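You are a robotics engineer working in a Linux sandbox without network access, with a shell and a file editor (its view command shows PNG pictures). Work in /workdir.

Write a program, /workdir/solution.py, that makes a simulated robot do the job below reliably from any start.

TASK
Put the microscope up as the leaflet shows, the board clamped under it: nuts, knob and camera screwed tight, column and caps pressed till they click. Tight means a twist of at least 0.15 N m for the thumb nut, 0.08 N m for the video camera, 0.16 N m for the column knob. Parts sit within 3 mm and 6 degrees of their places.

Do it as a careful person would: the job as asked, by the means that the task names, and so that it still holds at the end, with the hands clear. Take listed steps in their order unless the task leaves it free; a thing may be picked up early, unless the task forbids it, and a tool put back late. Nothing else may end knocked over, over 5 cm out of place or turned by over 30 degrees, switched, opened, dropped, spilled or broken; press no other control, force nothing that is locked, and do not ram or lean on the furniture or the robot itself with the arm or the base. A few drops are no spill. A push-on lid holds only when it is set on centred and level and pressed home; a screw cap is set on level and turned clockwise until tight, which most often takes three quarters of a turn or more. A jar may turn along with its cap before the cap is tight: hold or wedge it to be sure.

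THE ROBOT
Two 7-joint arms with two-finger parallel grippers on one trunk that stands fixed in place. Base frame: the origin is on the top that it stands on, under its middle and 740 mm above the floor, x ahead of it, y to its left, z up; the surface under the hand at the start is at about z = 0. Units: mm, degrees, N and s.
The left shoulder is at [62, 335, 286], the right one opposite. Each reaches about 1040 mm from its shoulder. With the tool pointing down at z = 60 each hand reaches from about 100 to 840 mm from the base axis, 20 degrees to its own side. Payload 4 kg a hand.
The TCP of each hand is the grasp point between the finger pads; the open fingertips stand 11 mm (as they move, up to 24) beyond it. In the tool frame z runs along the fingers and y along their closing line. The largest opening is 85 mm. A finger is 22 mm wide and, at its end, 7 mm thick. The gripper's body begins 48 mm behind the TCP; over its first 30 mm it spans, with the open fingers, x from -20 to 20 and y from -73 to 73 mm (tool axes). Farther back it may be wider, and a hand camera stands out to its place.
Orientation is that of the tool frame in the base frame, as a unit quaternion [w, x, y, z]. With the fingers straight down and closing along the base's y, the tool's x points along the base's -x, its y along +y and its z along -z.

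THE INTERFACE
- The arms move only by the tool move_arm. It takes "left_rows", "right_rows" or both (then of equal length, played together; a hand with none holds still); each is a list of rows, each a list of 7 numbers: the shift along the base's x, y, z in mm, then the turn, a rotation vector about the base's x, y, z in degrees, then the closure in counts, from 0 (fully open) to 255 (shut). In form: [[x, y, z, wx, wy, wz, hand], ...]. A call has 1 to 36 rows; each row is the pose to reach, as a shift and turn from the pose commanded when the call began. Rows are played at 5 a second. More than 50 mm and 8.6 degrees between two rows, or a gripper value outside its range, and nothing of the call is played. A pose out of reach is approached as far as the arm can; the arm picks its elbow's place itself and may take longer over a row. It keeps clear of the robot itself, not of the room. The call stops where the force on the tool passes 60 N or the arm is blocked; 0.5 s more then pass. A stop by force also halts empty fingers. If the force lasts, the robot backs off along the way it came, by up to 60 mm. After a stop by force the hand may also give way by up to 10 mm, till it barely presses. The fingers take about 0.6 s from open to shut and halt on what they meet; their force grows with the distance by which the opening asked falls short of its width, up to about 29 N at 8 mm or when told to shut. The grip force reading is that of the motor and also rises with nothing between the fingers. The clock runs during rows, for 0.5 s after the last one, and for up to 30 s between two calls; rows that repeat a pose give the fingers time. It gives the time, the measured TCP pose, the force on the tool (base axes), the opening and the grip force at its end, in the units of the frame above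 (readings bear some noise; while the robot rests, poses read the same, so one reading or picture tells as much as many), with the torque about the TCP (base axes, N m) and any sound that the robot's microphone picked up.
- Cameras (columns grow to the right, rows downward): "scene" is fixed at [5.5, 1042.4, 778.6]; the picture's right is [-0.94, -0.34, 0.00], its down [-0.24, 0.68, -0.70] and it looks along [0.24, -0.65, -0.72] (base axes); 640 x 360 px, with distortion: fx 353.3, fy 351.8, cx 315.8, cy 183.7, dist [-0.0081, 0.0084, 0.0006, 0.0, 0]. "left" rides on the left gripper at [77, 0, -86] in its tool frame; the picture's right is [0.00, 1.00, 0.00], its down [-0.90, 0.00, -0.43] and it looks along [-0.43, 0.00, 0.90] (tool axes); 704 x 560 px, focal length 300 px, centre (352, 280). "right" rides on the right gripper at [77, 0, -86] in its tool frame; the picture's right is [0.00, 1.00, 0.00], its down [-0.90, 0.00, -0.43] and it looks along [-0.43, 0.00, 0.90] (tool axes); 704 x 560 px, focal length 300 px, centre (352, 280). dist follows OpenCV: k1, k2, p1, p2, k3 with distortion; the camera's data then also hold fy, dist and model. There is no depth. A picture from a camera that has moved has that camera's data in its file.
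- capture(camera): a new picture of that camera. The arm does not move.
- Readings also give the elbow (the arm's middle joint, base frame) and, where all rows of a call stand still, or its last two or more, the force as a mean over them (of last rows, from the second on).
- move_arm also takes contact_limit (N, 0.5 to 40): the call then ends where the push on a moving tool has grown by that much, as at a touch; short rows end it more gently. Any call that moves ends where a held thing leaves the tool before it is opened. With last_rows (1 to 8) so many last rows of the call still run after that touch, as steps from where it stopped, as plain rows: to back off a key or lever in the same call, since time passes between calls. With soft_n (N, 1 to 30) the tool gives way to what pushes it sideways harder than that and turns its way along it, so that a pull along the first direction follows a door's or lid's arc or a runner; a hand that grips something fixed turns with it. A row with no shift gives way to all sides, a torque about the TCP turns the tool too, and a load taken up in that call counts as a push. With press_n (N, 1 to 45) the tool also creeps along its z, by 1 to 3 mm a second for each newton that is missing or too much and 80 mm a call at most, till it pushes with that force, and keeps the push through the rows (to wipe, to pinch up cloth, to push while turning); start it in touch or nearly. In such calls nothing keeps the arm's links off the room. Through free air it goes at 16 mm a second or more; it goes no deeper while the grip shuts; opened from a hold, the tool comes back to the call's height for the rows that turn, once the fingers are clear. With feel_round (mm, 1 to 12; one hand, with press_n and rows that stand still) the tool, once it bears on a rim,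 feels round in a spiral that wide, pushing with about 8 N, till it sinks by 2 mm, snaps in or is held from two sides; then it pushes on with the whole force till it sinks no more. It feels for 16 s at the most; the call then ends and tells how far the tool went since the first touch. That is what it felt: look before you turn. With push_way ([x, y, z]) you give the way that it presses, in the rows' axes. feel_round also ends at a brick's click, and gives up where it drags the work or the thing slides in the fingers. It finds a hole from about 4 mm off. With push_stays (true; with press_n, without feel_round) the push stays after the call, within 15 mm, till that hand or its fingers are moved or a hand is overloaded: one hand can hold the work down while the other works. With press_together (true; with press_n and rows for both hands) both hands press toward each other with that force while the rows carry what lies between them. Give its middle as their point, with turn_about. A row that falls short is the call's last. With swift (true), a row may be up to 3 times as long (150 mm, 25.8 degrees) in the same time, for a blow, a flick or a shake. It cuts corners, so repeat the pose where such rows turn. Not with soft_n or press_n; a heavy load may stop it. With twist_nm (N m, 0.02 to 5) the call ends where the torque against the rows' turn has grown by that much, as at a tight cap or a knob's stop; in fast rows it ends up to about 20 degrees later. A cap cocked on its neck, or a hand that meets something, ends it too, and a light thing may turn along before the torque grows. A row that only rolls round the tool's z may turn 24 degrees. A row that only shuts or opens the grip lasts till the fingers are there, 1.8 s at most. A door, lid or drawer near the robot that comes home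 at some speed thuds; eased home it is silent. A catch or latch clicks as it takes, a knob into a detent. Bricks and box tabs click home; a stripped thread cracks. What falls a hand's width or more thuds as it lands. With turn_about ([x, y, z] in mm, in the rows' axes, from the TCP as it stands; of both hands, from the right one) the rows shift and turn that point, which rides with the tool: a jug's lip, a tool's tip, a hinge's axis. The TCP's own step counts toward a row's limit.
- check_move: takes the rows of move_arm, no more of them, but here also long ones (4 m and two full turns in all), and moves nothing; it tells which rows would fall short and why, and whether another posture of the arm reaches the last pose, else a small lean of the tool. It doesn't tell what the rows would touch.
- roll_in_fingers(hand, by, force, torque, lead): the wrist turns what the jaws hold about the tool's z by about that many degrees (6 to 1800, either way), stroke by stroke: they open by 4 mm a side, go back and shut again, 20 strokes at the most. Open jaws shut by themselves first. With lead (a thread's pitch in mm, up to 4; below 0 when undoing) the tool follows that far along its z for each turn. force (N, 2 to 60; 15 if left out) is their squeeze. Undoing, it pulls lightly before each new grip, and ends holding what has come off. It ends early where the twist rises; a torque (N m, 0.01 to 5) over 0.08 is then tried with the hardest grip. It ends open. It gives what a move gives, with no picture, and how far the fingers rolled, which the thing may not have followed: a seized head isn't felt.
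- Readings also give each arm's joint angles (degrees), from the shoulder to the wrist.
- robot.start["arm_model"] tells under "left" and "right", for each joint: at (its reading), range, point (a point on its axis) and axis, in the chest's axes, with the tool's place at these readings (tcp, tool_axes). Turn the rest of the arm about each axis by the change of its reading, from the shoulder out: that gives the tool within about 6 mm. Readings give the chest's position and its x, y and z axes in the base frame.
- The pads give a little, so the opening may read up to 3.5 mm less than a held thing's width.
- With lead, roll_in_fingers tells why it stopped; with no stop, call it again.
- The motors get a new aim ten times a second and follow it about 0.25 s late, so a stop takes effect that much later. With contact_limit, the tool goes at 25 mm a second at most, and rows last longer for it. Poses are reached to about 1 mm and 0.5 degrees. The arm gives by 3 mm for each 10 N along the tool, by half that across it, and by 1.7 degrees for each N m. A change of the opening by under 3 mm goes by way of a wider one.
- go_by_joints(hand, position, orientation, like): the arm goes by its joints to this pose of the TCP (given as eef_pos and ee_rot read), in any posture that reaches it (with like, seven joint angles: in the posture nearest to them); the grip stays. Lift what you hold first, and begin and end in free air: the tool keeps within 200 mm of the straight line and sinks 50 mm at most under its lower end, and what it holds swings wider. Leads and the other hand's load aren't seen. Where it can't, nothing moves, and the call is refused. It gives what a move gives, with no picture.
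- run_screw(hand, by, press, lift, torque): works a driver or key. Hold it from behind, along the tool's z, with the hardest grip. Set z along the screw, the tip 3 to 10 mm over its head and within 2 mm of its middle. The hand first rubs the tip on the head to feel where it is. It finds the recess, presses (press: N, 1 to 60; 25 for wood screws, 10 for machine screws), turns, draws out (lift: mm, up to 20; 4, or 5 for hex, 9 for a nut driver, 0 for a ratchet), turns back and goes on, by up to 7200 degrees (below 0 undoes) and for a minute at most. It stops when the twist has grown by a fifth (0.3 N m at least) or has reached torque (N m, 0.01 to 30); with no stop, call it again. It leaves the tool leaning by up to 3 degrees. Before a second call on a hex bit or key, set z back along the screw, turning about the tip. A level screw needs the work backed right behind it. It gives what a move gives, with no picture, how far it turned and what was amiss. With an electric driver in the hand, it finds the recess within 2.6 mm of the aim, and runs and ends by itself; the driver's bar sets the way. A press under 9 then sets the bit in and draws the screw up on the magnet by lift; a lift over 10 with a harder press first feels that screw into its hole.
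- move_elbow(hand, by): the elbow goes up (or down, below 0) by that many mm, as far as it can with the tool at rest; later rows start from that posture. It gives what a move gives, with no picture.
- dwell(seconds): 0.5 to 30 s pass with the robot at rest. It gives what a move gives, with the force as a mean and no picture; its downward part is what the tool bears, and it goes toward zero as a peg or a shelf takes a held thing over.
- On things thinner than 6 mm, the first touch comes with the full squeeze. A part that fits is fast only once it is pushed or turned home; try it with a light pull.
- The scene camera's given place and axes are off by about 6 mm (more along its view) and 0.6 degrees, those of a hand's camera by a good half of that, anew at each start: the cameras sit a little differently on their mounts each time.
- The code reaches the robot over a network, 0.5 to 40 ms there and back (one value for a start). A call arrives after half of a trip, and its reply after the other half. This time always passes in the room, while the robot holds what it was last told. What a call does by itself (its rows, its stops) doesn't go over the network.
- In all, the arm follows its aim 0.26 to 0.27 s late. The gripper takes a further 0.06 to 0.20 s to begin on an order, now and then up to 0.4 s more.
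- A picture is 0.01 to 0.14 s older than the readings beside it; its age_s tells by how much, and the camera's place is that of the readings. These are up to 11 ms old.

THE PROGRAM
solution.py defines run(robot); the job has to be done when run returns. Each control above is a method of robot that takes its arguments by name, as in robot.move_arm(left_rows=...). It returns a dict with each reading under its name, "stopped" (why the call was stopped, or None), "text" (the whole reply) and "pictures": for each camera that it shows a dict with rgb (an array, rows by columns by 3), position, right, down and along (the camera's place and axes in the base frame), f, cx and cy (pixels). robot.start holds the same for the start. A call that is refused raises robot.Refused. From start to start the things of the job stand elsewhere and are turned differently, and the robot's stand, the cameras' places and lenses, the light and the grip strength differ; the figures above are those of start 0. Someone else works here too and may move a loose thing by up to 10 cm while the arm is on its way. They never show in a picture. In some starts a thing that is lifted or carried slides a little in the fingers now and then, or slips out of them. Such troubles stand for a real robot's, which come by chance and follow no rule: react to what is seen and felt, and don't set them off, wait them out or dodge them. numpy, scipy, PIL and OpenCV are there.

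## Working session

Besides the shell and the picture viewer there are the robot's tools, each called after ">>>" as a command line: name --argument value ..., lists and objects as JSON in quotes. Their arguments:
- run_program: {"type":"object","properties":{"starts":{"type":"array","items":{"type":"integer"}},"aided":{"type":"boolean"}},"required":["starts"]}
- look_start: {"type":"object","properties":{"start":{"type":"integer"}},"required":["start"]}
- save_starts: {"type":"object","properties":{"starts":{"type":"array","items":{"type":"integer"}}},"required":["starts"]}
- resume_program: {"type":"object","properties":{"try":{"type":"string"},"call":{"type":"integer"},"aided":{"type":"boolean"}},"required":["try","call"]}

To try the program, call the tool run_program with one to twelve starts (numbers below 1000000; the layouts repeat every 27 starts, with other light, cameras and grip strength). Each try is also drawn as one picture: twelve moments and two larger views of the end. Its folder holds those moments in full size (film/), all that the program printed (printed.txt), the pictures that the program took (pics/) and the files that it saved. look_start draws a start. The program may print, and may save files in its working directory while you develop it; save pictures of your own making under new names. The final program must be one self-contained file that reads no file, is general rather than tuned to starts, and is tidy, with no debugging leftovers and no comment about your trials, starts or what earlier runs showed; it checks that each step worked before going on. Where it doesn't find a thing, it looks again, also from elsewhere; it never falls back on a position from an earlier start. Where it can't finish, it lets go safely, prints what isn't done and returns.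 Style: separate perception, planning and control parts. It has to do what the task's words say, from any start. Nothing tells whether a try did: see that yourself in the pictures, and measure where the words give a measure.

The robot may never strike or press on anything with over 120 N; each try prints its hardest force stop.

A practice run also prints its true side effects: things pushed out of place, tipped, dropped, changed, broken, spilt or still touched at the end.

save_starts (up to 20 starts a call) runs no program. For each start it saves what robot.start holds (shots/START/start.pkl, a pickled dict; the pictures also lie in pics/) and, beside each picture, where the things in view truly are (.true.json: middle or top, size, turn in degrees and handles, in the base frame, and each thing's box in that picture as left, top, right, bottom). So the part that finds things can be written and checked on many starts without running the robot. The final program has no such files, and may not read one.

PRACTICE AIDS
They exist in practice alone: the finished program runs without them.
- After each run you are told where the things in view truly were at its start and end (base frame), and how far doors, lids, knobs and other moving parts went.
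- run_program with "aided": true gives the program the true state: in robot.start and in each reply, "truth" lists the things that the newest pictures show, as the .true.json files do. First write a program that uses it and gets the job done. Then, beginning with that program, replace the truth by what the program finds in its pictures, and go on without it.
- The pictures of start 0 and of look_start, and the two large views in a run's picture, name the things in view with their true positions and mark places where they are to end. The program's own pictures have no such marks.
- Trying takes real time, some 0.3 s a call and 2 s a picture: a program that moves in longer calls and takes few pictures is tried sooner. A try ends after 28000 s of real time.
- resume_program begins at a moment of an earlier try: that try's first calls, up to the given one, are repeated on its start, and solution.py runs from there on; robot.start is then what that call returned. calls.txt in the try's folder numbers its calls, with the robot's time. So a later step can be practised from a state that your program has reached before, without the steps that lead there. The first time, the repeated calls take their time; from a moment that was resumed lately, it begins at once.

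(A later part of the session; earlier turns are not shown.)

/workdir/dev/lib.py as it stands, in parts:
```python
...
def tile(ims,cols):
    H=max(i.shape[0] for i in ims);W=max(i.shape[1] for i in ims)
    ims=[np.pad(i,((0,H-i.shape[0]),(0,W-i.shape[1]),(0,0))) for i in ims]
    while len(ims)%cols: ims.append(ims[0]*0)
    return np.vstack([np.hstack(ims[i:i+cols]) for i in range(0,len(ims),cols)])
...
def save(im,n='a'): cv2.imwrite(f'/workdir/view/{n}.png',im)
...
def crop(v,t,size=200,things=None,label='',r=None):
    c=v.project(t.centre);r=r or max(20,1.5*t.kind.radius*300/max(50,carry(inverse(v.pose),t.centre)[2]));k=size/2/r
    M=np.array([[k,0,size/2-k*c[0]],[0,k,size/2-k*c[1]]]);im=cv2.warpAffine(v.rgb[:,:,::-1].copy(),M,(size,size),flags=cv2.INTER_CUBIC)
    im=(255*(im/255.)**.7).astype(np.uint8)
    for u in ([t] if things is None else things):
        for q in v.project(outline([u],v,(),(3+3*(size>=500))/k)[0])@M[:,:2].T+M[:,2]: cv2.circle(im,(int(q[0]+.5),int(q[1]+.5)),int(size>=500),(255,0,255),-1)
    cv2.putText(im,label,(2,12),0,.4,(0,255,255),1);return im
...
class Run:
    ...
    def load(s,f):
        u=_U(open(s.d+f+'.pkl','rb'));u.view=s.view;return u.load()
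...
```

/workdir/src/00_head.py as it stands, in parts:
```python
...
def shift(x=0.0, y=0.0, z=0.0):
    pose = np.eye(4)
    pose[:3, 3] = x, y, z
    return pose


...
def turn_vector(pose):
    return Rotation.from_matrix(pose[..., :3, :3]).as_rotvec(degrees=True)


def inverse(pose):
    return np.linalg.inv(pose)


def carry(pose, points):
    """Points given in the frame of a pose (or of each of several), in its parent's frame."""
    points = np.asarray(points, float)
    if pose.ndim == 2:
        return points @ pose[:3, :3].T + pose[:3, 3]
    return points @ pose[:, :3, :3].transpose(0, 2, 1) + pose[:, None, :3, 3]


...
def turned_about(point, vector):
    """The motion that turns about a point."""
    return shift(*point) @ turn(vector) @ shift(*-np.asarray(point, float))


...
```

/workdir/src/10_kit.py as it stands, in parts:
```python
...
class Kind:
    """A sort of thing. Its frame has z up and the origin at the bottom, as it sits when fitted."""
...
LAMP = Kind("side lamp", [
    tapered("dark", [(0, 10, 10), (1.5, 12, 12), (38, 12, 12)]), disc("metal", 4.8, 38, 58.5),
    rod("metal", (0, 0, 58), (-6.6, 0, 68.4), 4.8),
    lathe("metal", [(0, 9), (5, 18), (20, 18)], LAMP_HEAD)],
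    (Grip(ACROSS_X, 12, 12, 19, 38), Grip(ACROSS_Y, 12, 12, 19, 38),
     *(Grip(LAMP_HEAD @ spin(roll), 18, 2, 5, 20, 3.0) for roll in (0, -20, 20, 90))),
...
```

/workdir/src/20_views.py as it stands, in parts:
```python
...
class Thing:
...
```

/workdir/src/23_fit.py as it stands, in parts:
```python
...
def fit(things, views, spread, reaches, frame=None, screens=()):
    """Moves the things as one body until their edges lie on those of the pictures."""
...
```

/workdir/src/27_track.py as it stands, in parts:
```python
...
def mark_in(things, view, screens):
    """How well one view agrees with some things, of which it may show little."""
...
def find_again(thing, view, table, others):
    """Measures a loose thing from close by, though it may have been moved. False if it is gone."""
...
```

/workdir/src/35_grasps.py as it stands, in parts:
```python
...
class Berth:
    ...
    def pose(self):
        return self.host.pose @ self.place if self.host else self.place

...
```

```bash
cd /workdir && cat > /tmp/a.py <<'E'
exec(open('dev/lib.py').read())
for r,f in (('030_start112','again128'),('030_start112','again136'),('030_start118','again105'),('030_start113','again89'),('030_start113','again95'),('030_start114','again82'),('030_start110','again84'),('029_start16','again80'),('030_start112','sits130'),('030_start117','sits112')):
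    R=Run(r);a=R.load(f)
    if f[0]=='a': t,v,tb,others=a;p0=t.pose
    else: t,p0,v,others=a
    out=[]
    for sp,fr in ((np.array([.05,.05,.05,1,2,2.]),p0@shift(z=7)),(np.array([.1,.1,.1,2,3,3.]),p0@shift(z=7)),(np.array([.2,.2,.2,2,3,3.]),p0@shift(z=7))):
        u=Thing(LAMP,p0@turned_about((0,0,7),(0,-2,0)))
        fit([u],[v],sp,(10,5,3,2),fr,screens=others)
        d=inverse(p0)@u.pose;out.append('%s %s %.2f'%((carry(d,(0,0,28))-(0,0,28)).round(1),turn_vector(d).round(1),mark_in([u],v,others)))
    print(r[4:],f,' | '.join(out))
E
python /tmp/a.py; for s in 108 110 114 118; do grep -o "side lamp middle[^;]*" runs/030_start$s/*.txt | tail -2; done; ls runs/030_start108
```

```text
start112 again128 [-1.9  0.2 -0.1] [-0.5 -5.3  0.8] 0.48 | [-2.2  0.3 -0.1] [-0.8 -5.9  1.2] 0.50 | [-2.2  0.3 -0.1] [-0.8 -5.8  1.3] 0.50
start112 again136 [-0.3 -0.1 -0. ] [ 0.2 -0.9  0.3] 0.58 | [-0.3 -0.  -0. ] [ 0.1 -0.9  0.6] 0.58 | [-0.4 -0.1  0. ] [ 0.1 -1.   0.6] 0.57
start118 again105 [-1.3 -0.2 -0. ] [ 0.5 -3.5 -0.2] 0.57 | [-1.3 -0.4 -0. ] [ 1.  -3.6 -1.3] 0.55 | [-1.4 -0.4 -0. ] [ 1.  -3.6 -1.4] 0.55
start113 again89 [-0.9  0.3 -0. ] [-0.8 -2.5 -0.5] 0.51 | [-1.2  0.5 -0. ] [-1.3 -3.2  0.7] 0.55 | [-1.2  0.5 -0. ] [-1.3 -3.2  1. ] 0.52
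start113 again95 [-1.   0.2 -0. ] [-0.6 -2.6 -0.2] 0.50 | [-1.2  0.4 -0. ] [-1.1 -3.2  0.2] 0.44 | [-1.2  0.4 -0. ] [-1.1 -3.2  0.1] 0.44
start114 again82 [-1.5 -0.3 -0.1] [ 0.6 -4.   1.5] 0.47 | [-1.4 -1.  -0.1] [ 2.8 -3.9 -2.1] 0.53 | [-1.4 -1.  -0.1] [ 2.8 -3.7 -2.5] 0.54
start110 again84 [-1.7 -0.2 -0.1] [ 0.6 -4.7  0.3] 0.45 | [-1.8 -0.3 -0.1] [ 0.8 -4.8 -0.1] 0.46 | [-1.8 -0.3 -0.1] [ 0.7 -4.8  0. ] 0.46
start16 again80 [-1.5 -0.3 -0.1] [ 0.7 -4.2  0.5] 0.51 | [-1.6 -0.6 -0.1] [ 1.7 -4.4 -1.9] 0.50 | [-1.6 -0.6 -0.1] [ 1.7 -4.4 -2. ] 0.51
start112 sits130 [-1.6 -0.  -0.1] [ 0.  -4.5 -0. ] 0.63 | [-1.7 -0.  -0.1] [-0.  -4.6  0.1] 0.63 | [-1.7  0.  -0.1] [-0.  -4.6  0.1] 0.62
start117 sits112 [-1.4 -0.4 -0.1] [ 1.1 -3.9  1. ] 0.51 | [-1.4 -0.5 -0.1] [ 1.3 -3.9  0.6] 0.52 | [-1.4 -0.5 -0. ] [ 1.3 -3.9  0.5] 0.52
calls.txt
film
film.png
log.txt
pics
printed.txt
rec
solution.py
```

```bash
cd /workdir && cat > dev/x1.py <<'E'

def run(robot):
    for c in ('scene','left','right'):
        o=robot.capture(camera=c);print([(t['name'],t['centre'],t.get('tilt')) for t in o['truth']])
E
dev/mkx dev/x1.py; tail -1 runs/030_start114/calls.txt; grep -n "sits v87" -B6 runs/030_start114/log.txt | cut -c1-60
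```

```text
1070 2016.6 s go_by_joints
1146-   #1032 1941 r 11x[ 0. 0. -12. 0. 0. 0. 255.] conta=3.
1147-   lowered side lamp to 1.4 side [ 0.4 -0.2]
1148-   #1033 1943 r 6x[ 0. 0. 0. 0. 0. 0. 255.] press=1.0 -
1149-   #1034 1944 r 1x[ 0. 0. 0. 0. -0. -0. 171.]  -> [227.
1150-   #1035 1946 r 9x[-44.9 35.6 40.2 0. -0. -0. 171. ]  -
1151-   measure v87 foot True marks 0.60 0.20 0.08 delta [-0
1152:   sits v87 side lamp True marks 0.61 0.60 delta [-0.4 
```

>>> resume_program --try "030_start114" --call 1036 --aided true

```text
start 114: the program ran to its end; ended at 1946 s after 3 calls; force stops 0; side effects: none; picture: runs/033_start114/film.png
truly, at the start (base frame, mm): microscope foot middle [202.0, -75.0, 20.0], turned -129.0 degrees; stage plate middle [208.0, 124.0, 6.0], turned 173.0 degrees; logic board middle [265.0, 214.0, 15.0], turned -96.0 degrees; board clamp middle [456.0, -91.0, 5.0], turned 61.0 degrees; column spacer middle [80.0, 194.0, 12.0], turned 65.0 degrees; board clamp middle [454.0, -24.0, 5.0], turned 43.0 degrees; column spacer middle [244.0, 369.0, 12.0], turned -84.0 degrees; ring light middle [253.0, -252.0, 12.0], turned -98.0 degrees; lens arm middle [286.0, -350.0, 15.0], turned -90.0 degrees; zoom lens middle [361.0, -517.0, 38.0], turned -176.0 degrees; screen bracket middle [384.0, -329.0, 10.0], turned -89.0 degrees; small screen middle [463.0, -418.0, 55.0], turned -90.0 degrees; side lamp middle [361.0, -456.0, 8.0], turned -66.0 degrees; side lamp middle [275.0, -434.0, 8.0], turned 17.0 degrees; thumb nut middle [519.0, 332.0, 7.0], turned -68.0 degrees; dimmer cap middle [357.0, -73.0, 8.0], turned -70.0 degrees
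truly, at the end (base frame, mm): microscope foot middle [203.0, -73.0, 20.0], turned -129.0 degrees; stage plate middle [191.0, -64.0, 20.0], turned -129.0 degrees; logic board middle [191.0, -64.0, 25.0], turned -129.0 degrees; board clamp middle [215.0, -34.0, 27.0], turned 51.0 degrees; column spacer middle [245.0, -108.0, 56.0], turned 51.0 degrees; board clamp middle [167.0, -93.0, 27.0], turned -129.0 degrees; column spacer middle [245.0, -108.0, 134.0], turned -129.0 degrees; ring light middle [212.0, -82.0, 79.0], turned -129.0 degrees; lens arm middle [214.0, -84.0, 106.0], turned -129.0 degrees; zoom lens middle [191.0, -65.0, 111.0], turned -17.0 degrees; screen bracket middle [214.0, -146.0, 156.0], turned -129.0 degrees; small screen middle [463.0, -418.0, 55.0], turned -90.0 degrees; side lamp middle [235.0, -10.0, 51.0], turned 51.0 degrees; side lamp middle [147.0, -118.0, 51.0], turned -129.0 degrees; thumb nut middle [164.0, -97.0, 38.0], turned 179.0 degrees; dimmer cap middle [113.0, -93.0, 22.0], turned -37.0 degrees
[('microscope foot', [203.0, -73.0, 20.0], 0), ('stage plate', [191.0, -64.0, 20.0], 0), ('logic board', [191.0, -64.0, 25.0], 0), ('board clamp', [215.0, -34.0, 27.0], 0), ('column spacer', [245.0, -108.0, 56.0], 1), ('board clamp', [167.0, -93.0, 27.0], 0), ('column spacer', [245.0, -108.0, 134.0], 1), ('ring light', [212.0, -82.0, 79.0], 1), ('lens arm', [214.0, -84.0, 106.0], 1), ('zoom lens', [191.0, -65.0, 111.0], 1), ('screen bracket', [214.0, -146.0, 156.0], 2), ('small screen', [463.0, -418.0, 55.0], 0), ('side lamp', [235.0, -10.0, 51.0], 1), ('side lamp', [147.0, -118.0, 51.0], 3), ('thumb nut', [164.0, -97.0, 38.0], 0), ('dimmer cap', [113.0, -93.0, 22.0], 0)]
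[('microscope foot', [203.0, -73.0, 20.0], 0), ('stage plate', [191.0, -64.0, 20.0], 0), ('logic board', [191.0, -64.0, 25.0], 0), ('board clamp', [215.0, -34.0, 27.0], 0), ('column spacer', [245.0, -108.0, 56.0], 1), ('board clamp', [167.0, -93.0, 27.0], 0), ('column spacer', [245.0, -108.0, 134.0], 1), ('ring light', [212.0, -82.0, 79.0], 1), ('lens arm', [214.0, -84.0, 106.0], 1), ('zoom lens', [191.0, -65.0, 111.0], 1), ('screen bracket', [214.0, -146.0, 156.0], 2), ('small screen', [463.0, -418.0, 55.0], 0), ('side lamp', [235.0, -10.0, 51.0], 1), ('side lamp', [147.0, -118.0, 51.0], 3), ('thumb nut', [164.0, -97.0, 38.0], 0), ('dimmer cap', [113.0, -93.0, 22.0], 0)]
[('microscope foot', [203.0, -73.0, 20.0], 0), ('stage plate', [191.0, -64.0, 20.0], 0), ('logic board', [191.0, -64.0, 25.0], 0), ('board clamp', [215.0, -34.0, 27.0], 0), ('column spacer', [245.0, -108.0, 56.0], 1), ('board clamp', [167.0, -93.0, 27.0], 0), ('column spacer', [245.0, -108.0, 134.0], 1), ('ring light', [212.0, -82.0, 79.0], 1), ('lens arm', [214.0, -84.0, 106.0], 1), ('zoom lens', [191.0, -65.0, 111.0], 1), ('screen bracket', [214.0, -146.0, 156.0], 2), ('small screen', [463.0, -418.0, 55.0], 0), ('side lamp', [235.0, -10.0, 51.0], 1), ('side lamp', [147.0, -118.0, 51.0], 3), ('thumb nut', [164.0, -97.0, 38.0], 0), ('dimmer cap', [113.0, -93.0, 22.0], 0)]
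```

```bash
cd /workdir && grep -H -E "PLAN .* lamp|held v[0-9]+ side lamp|lowered side lamp" runs/0{29,30}_*/log.txt | sed 's/runs.//; s/.log.txt//; s/side lamp//; s/  */ /g' | grep -A2 " w 18 " | cut -c1-150 | head -50; ./ctx 030_start112 "held v132" 0 22 130
```

```text
029_start16: PLAN right left cost 6.4 w 18 z [-11. 28. -95.] tip [-24.8 4.2 47.5] from [ 324.3 -170. 53.1] 4s
029_start16: held v81 True marks 0.44 0.44 0.43 0.41 delta [-0.2 -0.7 -0.2 -0.5 0.1 -0.5]
029_start16: lowered to -0.2 side [0.7 0.1]
--
029_start19: PLAN right right cost 6.2 w 18 z [-11. 28. -95.] tip [-24.8 4.2 47.5] from [ 566.1 -132. 43.9] 3s
029_start19: held v73 True marks 0.47 0.51 0.38 0.48 delta [-0.2 -1.1 0.1 -1.2 0.3 0.3]
029_start19: lowered to -2.1 side [-1.4 -2.2]
--
030_start112: PLAN right left cost 5.6 w 18 z [-11. 28. -95.] tip [-24.8 4.2 47.5] from [400.6 427.8 53.1] 1s
030_start112: held v132 True marks 0.51 0.49 0.50 0.51 delta [ 0.6 0.3 -1.1 0.1 -0.7 -0.4]
030_start112: lowered to -24.8 side [-1.4 6.4]
--
030_start114: PLAN right left cost 6.0 w 18 z [-11. 28. -95.] tip [-24.8 4.2 47.5] from [238.3 -4.8 53.3] 1s
030_start114: held v83 True marks 0.47 0.48 0.45 0.47 delta [ 1.4 -0.1 -0.5 -0.2 -1.6 -0.7]
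030_start114: lowered to -0.2 side [1. 0.7]
--
030_start117: PLAN right right cost 6.9 w 18 z [-11. 28. -95.] tip [-24.8 4.2 47.5] from [ 572.3 -122.1 43.9] 2s
030_start117: held v111 True marks 0.41 0.33 0.31 0.25 delta [-0.5 2.7 -0.8 1.9 0.4 1.1]
030_start117: lowered to -5.3 side [-6.7 1.2]
--
030_start118: PLAN right left cost 6.0 w 18 z [-11. 28. -95.] tip [-24.8 4.2 47.5] from [283.6 -13.8 53. ] 2s
030_start118: held v106 True marks 0.40 0.40 0.38 0.39 delta [ 1.4 -0.7 -0.1 -0.4 -1.5 -1. ]
030_start118: lowered to 0.0 side [0.7 0.3]
 held v132 side lamp True marks 0.51 0.49 0.50 0.51 delta [0.6 0.3 -1.1 0.1 -0.7 -0.4]
 measure v132 foot True marks 0.65 0.11 delta [1 0.2 0 0 0 0]
 #1199 2376 l 2x[-0.3 2.8 -21 -0.5 -0.4 0.3 255] -> [404.2 421.2 121.4] F [-0.2 0.7 -0.7] Tz 0.01 op 17.5 g33 q3 1 
 #1200 2377 l 4x[-0.3 -0.5 -14.4 -0.2 0 0.3 255] conta=3.5 -> [403.7 420.7 106.7] F [-1.3 -0.2 0.3] Tz -0.03 op 17.5 g33 q3 1 
 #1201 2380 l 9x[0 0 -10.7 0 0 0 255] conta=3.5 -> [403.9 420.8 100.2] F [0.3 -0.5 0.3] Tz 0.01 op 17.5 g33 q3 1 TOUCH 
 #1202 2381 l 4x[0.2 0 -4.2 0 0 0 255] conta=3.5 -> [403.9 420.8 100.2] F [-0.7 0.3 0] Tz 0.00 op 17.5 g33 q3 1 TOUCH 
 #1203 2392 l 6x[0 0 0 0 0 0 255] press=8.0 feel_=4 -> [402.3 427 60.7] F [0 -0.5 -0.7] Tz 0.02 op 17.5 g33 q3 4 it sank and bears
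 #1204 2394 l 6x[0 0 0 0 0 0 255] press=1.0 -> [402.5 427.1 60.7] F [-0.5 0.5 0.1] Tz 0.02 op 17.5 g33 q3 4 
 lowered side lamp to -24.8 side [-1.4 6.4]
 #1205 2396 l 6x[0 0 0 0 0 0 255] press=1.0 -> [402.6 427.2 60.7] F [-0.9 0.2 0.7] Tz -0.03 op 17.5 g33 q3 4 
 #1206 2397 l 1x[0 0 0 0 0 0 153] -> [402.5 427.2 60.7] F [-0.1 -0.5 -0.2] Tz 0.02 op 33.9 g0 q3 4 
 #1207 2399 l 9x[18.9 5 67.2 0 0 0 153] -> [422.6 431 127.8] F [-0.3 0.7 0.2] Tz 0.00 op 33.9 g0 q3 5 
 measure v133 foot True marks 0.60 0.07 0.14 delta [0.1 -0.1 0 0 0 0.2]
 sits v133 side lamp False marks 0.06 0.30 delta [0 0 0 0 0 0]
right side lamp: the part doesn't sit in its place
== right side lamp call 1208 t 2399 cpu 178
right side lamp: done
== left side lamp call 1208 t 2399 cpu 178
 PLAN left side lamp VIA [477.3 98.9 4.6] left cost 12.9 w 12 z [0 -57 -82] tip [0 3 25.3] from [36.1 104.9 7.8] 3s
 #1209 2404 l 1x[0 0 0 0 0 0 0] -> [422.5 430.9 127.4] F [1 0.3 -0.7] Tz 0.00 op 85.0 g0 q3 5 
 #1210 2405 l J -> [422.3 429.7 190.1] F [0.5 1.1 0.2] Tz -0.05 op 85.0 g0 q3 2 
 #1211 2408 l J -> [224 374 475.9] F [-0.5 -0.7 -0.3] Tz 0.01 op 85.0 g0 q3 0 
 #1212 2412 l J -> [115.2 169.2 475.5] F [0.8 -0.5 0.7] Tz -0.02 op 85.0 g0 q3 -2 
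```

```bash
cd /workdir && cat > /tmp/a.py <<'E'
exec(open('dev/lib.py').read())
cases=[('030_start108',85),('030_start108',90),('030_start110',89),('030_start110',91),('030_start114',80),('030_start114',85),('030_start117',113),('030_start118',101),('030_start118',108),('029_start19',75),('029_start16',83),('029_start22',81)]
base=Kind('b',LAMP.solids[:1]);head=Kind('h',LAMP.solids[3:]);ims=[];D=[]
for r,n in cases:
    t,v,tb,o=Run(r).load('again%d'%n);find_again(t,v,tb,o)
    sp=np.array([5,.05,5,.05,5,.05]);out=[]
    for k in (base,head):
        u=Thing(k,t.pose);fit([u],[v],sp,(3,2,2),t.pose@shift(*k.centre));out.append(u.pose)
    d=inverse(out[0])@out[1];D.append(np.r_[carry(d,head.centre)-head.centre,turn_vector(d)[1],turn_vector(inverse(t.pose)@out[0])[1]]);print(r,n,D[-1])
    ims.append(crop(v,t,300,r=75))
print(np.median(D,0));save(tile(ims[:8],4))
E
python /tmp/a.py
```

```text
030_start108 85 [ 0.46 -0.    0.36  1.54 -0.66]
030_start108 90 [ 0.08  0.    0.09  0.5  -0.01]
030_start110 89 [-0.09  0.   -0.09  0.44 -0.09]
030_start110 91 [ 0.39 -0.    1.6   0.73 -0.88]
030_start114 80 [ 0.39 -0.    0.11  0.61 -0.23]
030_start114 85 [-0.08  0.   -0.03 -1.94  0.43]
030_start117 113 [-0.01 -0.   -0.05  0.63 -0.06]
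030_start118 101 [ 0.2   0.    0.36 -0.27 -0.26]
030_start118 108 [ 0.91  0.    0.29 -0.7  -0.96]
029_start19 75 [ 0.06 -0.    0.02 -0.04  0.05]
029_start16 83 [ 0.55 -0.    0.49  0.76 -0.74]
029_start22 81 [ 0.34  0.   -0.04  0.9  -0.46]
[ 0.27  0.    0.1   0.56 -0.25]
```

View /workdir/view/a.png

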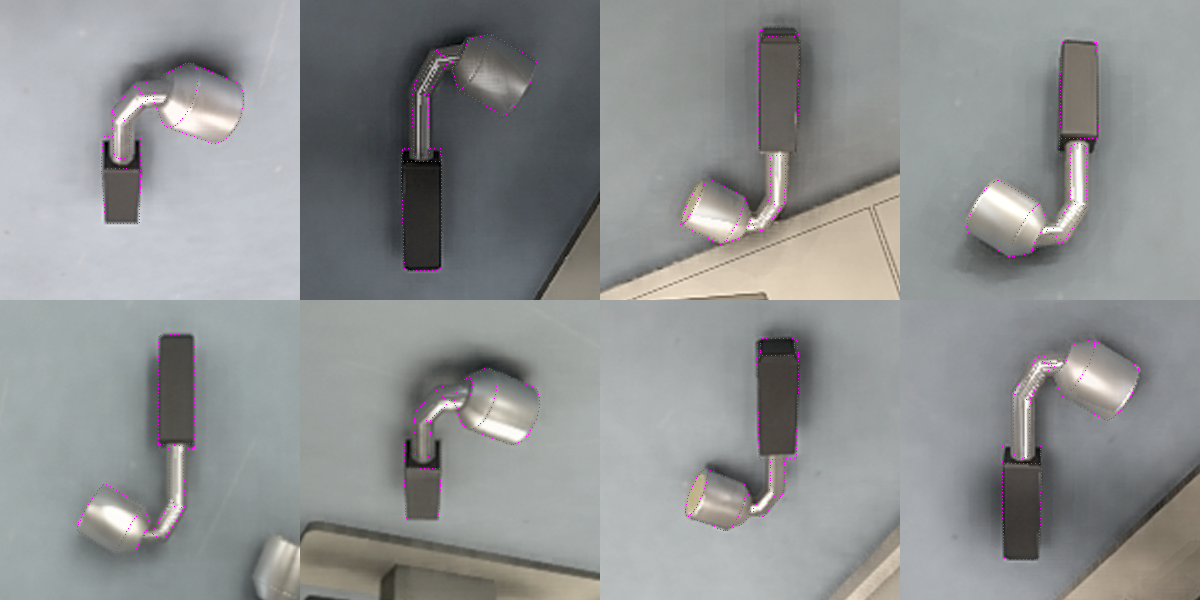

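```bash
cd /workdir && grep -c REFUSED runs/0{29,30}_*/log.txt | grep -v ":0" | tr '\n' ' '; echo; ./ctx 030_start110 REFUSED 3 3 170 3; echo; ./ctx 030_start109 REFUSED 3 4 170 2; echo;  ./ctx 030_start113 REFUSED 5 4 170 1
```

```text
runs/029_start19/log.txt:1 runs/029_start20/log.txt:1 runs/030_start108/log.txt:2 runs/030_start109/log.txt:3 runs/030_start113/log.txt:30 

 #299 578 l 1x[0 0 0 0 0 0 255] -> [359.5 1148.2 29] F [-0.6 -0.8 0.3] Tz -0.01 op 24.9 g31 q3 -3 
 #300 581 l 12x[0 0 45 0 0 0 255] conta=9.0 -> [358.6 1147.8 72.9] F [0.1 0.3 -1] Tz 0.02 op 24.9 g31 q3 -4 
 #301 582 l J -> [357.7 1141.4 129] F [-1.2 -0.5 -0.2] Tz 0.02 op 24.9 g30 q3 0 
 REFUSED go_by_joints [-62.8 62.6 0 45 3.6 74.4 57.1] it found no way there; nothing moved
 #302 584 l 8x[-8.7 -23.7 16.2 0 0 0 255] conta=7.0 -> [349.3 1118.4 146.9] F [-0.1 0.2 0.7] Tz 0.00 op 24.9 g31 q3 0 
 #303 586 l J -> [340.1 1096.2 308.8] F [0.7 -0.1 -1.2] Tz 0.00 op 24.9 g31 q3 -2 
 REFUSED go_by_joints [-62.5 51 0 36.3 1.5 93.7 56.2] it found no way there; nothing moved
 #304 588 l 8x[-9.3 -25.6 12.6 0 0 0 255] conta=7.0 -> [331.4 1070.1 322.8] F [0.1 0.4 -0.6] Tz -0.03 op 24.9 g31 q3 -2 
 #305 592 l J -> [138.7 480.7 475.8] F [0.2 0 -0.8] Tz 0.01 op 24.9 g31 q3 1 
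 #306 593 l J -> [141.4 479.7 475.5] F [0.2 -0.2 -1.5] Tz -0.03 op 24.9 g31 q3 1 
 REFUSED go_by_joints [-62.1 44.8 0 48.9 -17.1 116.9 -31] it found no way there; nothing moved

 #1157 2125 r J -> [273.3 129.4 190.1] F [-0.3 0.4 -1.4] Tz 0.01 op 11.8 g30 q3 -1 
 #1158 2128 r J -> [175.5 -206 476] F [-0.4 0.3 -0.1] Tz 0.00 op 11.8 g30 q3 -2 
 #1159 2132 r J -> [18 -164.9 475.6] F [0.5 0.2 -0.2] Tz 0.00 op 11.8 g30 q3 -2 
 #1160 2136 r J -> [48.6 41.2 386.6] F [-0.7 -0.3 -0.6] Tz -0.01 op 11.8 g30 q3 -4 
 #1161 2140 r J -> [88.1 187.6 189.3] F [0.4 -0.2 -0.6] Tz 0.02 op 11.8 g30 q3 -1 
 REFUSED go_by_joints [103.6 51.3 0 72.5 30 78.1 46.1] it found no way there; nothing moved
 #1162 2142 r 8x[-1.2 -21.6 20.8 0 0 0 255] conta=7.0 -> [86.9 165.7 211.1] F [-0.4 0.5 -0.4] Tz -0.01 op 11.8 g29 q3 -2 
 #1163 2143 r J -> [87.8 187.5 189.5] F [0.5 -0.1 -0.5] Tz -0.02 op 11.8 g30 q3 -2 
 REFUSED go_by_joints [103.6 51.3 0 72.5 30 78.1 46.1] it found no way there; nothing moved
 #1164 2145 r 8x[-1.2 -21.6 20.8 0 0 0 255] conta=7.0 -> [86.6 165.7 210.5] F [-0.6 0.7 -1.2] Tz 0.01 op 11.8 g29 q3 -2 
```

```bash
cd /workdir && ./tr 030 116; ./ctx 030_start116 "didn't get hold" 14 1 140 1; ./tr 030 117; ./ctx 030_start117 "no clear way" 5 1 140 1; cat dev/plan0.py
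```

```text
start116: 7 left board clamp: the fingers didn't get hold of the part|
 #154 312 r 1x[0 0 0 0 0 0 159] -> [63.8 233.6 95.6] F [0.7 0.2 0.5] Tz 0.02 op 32.0 g0 q3 2 
 #155 312 r 1x[-0.5 1.5 -8 0.3 0.1 -0.1 159] -> [63.9 234.9 87] F [0.1 -0.7 0.6] Tz -0.03 op 32.0 g0 q3 1 
 #156 315 r 15x[-4.2 14.8 -55.5 -0.3 -0.1 -0.1 159] conta=3.5 -> [59.6 245.1 44.5] F [-0.3 0.5 0] Tz -0.01 op 32.0 g0 q3 1 
 #157 316 r 1x[0.1 3 -8.4 -0.2 -0.1 0 159] -> [59.7 245.2 44.8] F [0.7 -0.1 0.4] Tz -0.01 op 32.0 g0 q3 1 
 #158 317 r 1x[0 2.9 -8.6 -0.2 -0.1 0 159] -> [59.7 245.2 44.7] F [0.4 0.1 -0.4] Tz -0.04 op 32.0 g0 q3 1 
 #159 318 r 1x[0 2.9 -8.6 -0.2 -0.1 0 159] -> [59.7 245.2 44.7] F [-0.5 -0.7 0.1] Tz 0.02 op 32.0 g0 q3 1 
 #160 318 r 1x[0 2.9 -8.6 -0.2 -0.1 0 159] -> [59.7 245.2 44.7] F [-0.2 -0.3 0.8] Tz 0.04 op 32.0 g0 q3 1 
 #161 319 r 1x[0 2.9 -8.6 -0.2 -0.1 0 159] -> [59.7 245.2 44.7] F [-0.3 0.6 0.9] Tz 0.01 op 32.0 g0 q3 1 
 #162 320 r 1x[0 2.9 -8.6 -0.2 -0.1 0 159] -> [59.7 245.2 44.7] F [-0.2 0 0.2] Tz -0.02 op 32.0 g0 q3 1 
 #163 320 r 1x[0 2.9 -8.6 -0.2 -0.1 0 159] -> [59.7 245.2 44.7] F [0.1 0.3 -1.1] Tz 0.03 op 32.0 g0 q3 1 
 #164 321 r 1x[0 2.9 -8.6 -0.2 -0.1 0 159] -> [59.7 245.2 44.7] F [-0.5 0.1 0] Tz 0.00 op 32.0 g0 q3 1 
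 #165 322 r 15x[-0.2 5.5 -17 -0.3 -0.1 -0.1 159] conta=3.5 -> [59.7 245.2 44.7] F [-0.3 -0.4 0.2] Tz -0.01 op 32.0 g0 q3 1 
 #166 323 r 1x[0 0 0 0 0 0 159] -> [59.7 245.2 44.7] F [0.5 0.1 -0.3] Tz -0.04 op 32.0 g0 q3 1 
 #167 325 r 9x[4.5 -17.9 67.5 0 0 0 159] -> [63 226.4 112] F [0.1 -0.5 0.1] Tz -0.05 op 32.0 g0 q3 3 
left board clamp: the fingers didn't get hold of the part
== left board clamp call 167 t 325 cpu 38
start117: left board clamp: the board clamp slipped out of the fingers|left board clamp: no hand can bring the part to its place|column: the column slipped out of the fingers|column knob: the microscope wasn't where it was seen|right side lamp: the part doesn't sit in its place|6 left side lamp: the left arm has no clear way|
 #1246 2548 r J -> [457.4 -147 261] F [-0.4 0.1 -0.5] Tz -0.05 op 27.8 g0 q3 -1 
 #1247 2551 r J -> [437.9 -473.1 329.7] F [0.7 -0.3 -0.2] Tz 0.00 op 27.8 g0 q3 0 
 #1248 2554 r J -> [209.2 -659.7 393.7] F [-0.3 0.2 0.3] Tz 0.03 op 27.8 g0 q3 4 
 #1249 2557 r J -> [-45.3 -621.5 451.3] F [-0.5 0.2 0] Tz -0.02 op 27.8 g0 q3 22 
 #1250 2558 l 1x[0 0 0 0 0 0 0] -> [-44.6 621.4 451.9] F [-0.2 0.2 0.3] Tz -0.02 op 85.2 g0 q3 9 
left side lamp: the left arm has no clear way
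== left side lamp call 1250 t 2558 cpu 201
exec(open('/workdir/dev/lib.py').read())
def room_of(s):
    T,_,tb=load_found(s,0);fr=[t for t in T if t.kind is FULL_RACK][0];T.remove(fr)
    T+=[Thing(RACK,fr.pose),Thing(SCREEN,fr.pose@SCREEN_IN_RACK),Thing(ROBOT_STAND,np.eye(4))]+[Thing(BOARD_STAND,t.pose@shift(z=-12)) for t in T if t.kind is BOARD]
    return Room(tb,T,tb.clutter[tb.clutter[:,2]>10],True)
def plan_all(s,room,verbose):
    foot=[t for t in room.things if t.kind is FOOT][0];hosts={FOOT:foot};done=[];line=[];T0=time.process_time()
    for ph in PHASES:
        goals=[Berth(st.kind,st.place,hosts[st.host],st.travel,st) for st in ph]
        for n in range(8):
            if not goals: break
            t0=time.process_time();parts=[t for t in room.things if t.kind in [g.kind for g in goals] and t not in done]
            tr=next(filter(None,(plan_transfer(room,{'left':0,'right':0},[t for t in parts if t.kind is g.kind],g) for g in goals)),None);dt=time.process_time()-t0
            if not tr:
                line.append(f'{goals[0].step.name} NONE {dt:.0f}s');part=[t for t in parts if t.kind is goals[0].kind][0];goal=goals[0]
            else:
                part=tr.part;goal=tr.goal;put=Approach(Obstacles(room,tr.hand,without=[part]),tr.goal).best_stance(tr.grasp,is_flipped(tr.take.joints))
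                a=part.pose@tr.take.likeness@tr.grasp.tool;b=tr.goal.pose@put.likeness@tr.grasp.tool
                txt='%s %s %.1f=%.1f+%.1f+%.1f w%.0f tilt %.0f/%.0f'%(goal.step.name if goal.step else part.kind.name+' VIA '+(goal.host.kind.name if goal.host else ''),tr.hand[0],tr.cost,tr.grasp.cost,tr.take.cost,put.cost,tr.grasp.width,np.degrees(np.arcsin(a[2,0])),np.degrees(np.arcsin(b[2,0])))+(' str %d'%put.stroke if goal.thread else '')+' %.1fs'%dt
                if verbose: print(txt,'tip',carry(tr.grasp.tool,(0,0,fingertip(tr.grasp.width))).round(1),'op',tr.take.opening,put.opening)
                if tr.cost>10 or not goal.step or dt>6 or (goal.thread and put.stroke<100): line.append(txt)
            part.pose=goal.pose
            if goal.step:
                if goal.thread: part.pose=part.pose@shift(z=-goal.thread.run)
                goals.remove(goal);done.append(part);hosts[part.kind]=part
    print(s,'%.0fs'%(time.process_time()-T0),' | '.join(line),flush=True)
if __name__=='__main__':
    for s in map(int,sys.argv[1:]): plan_all(s,room_of(s),len(sys.argv)==2)
```

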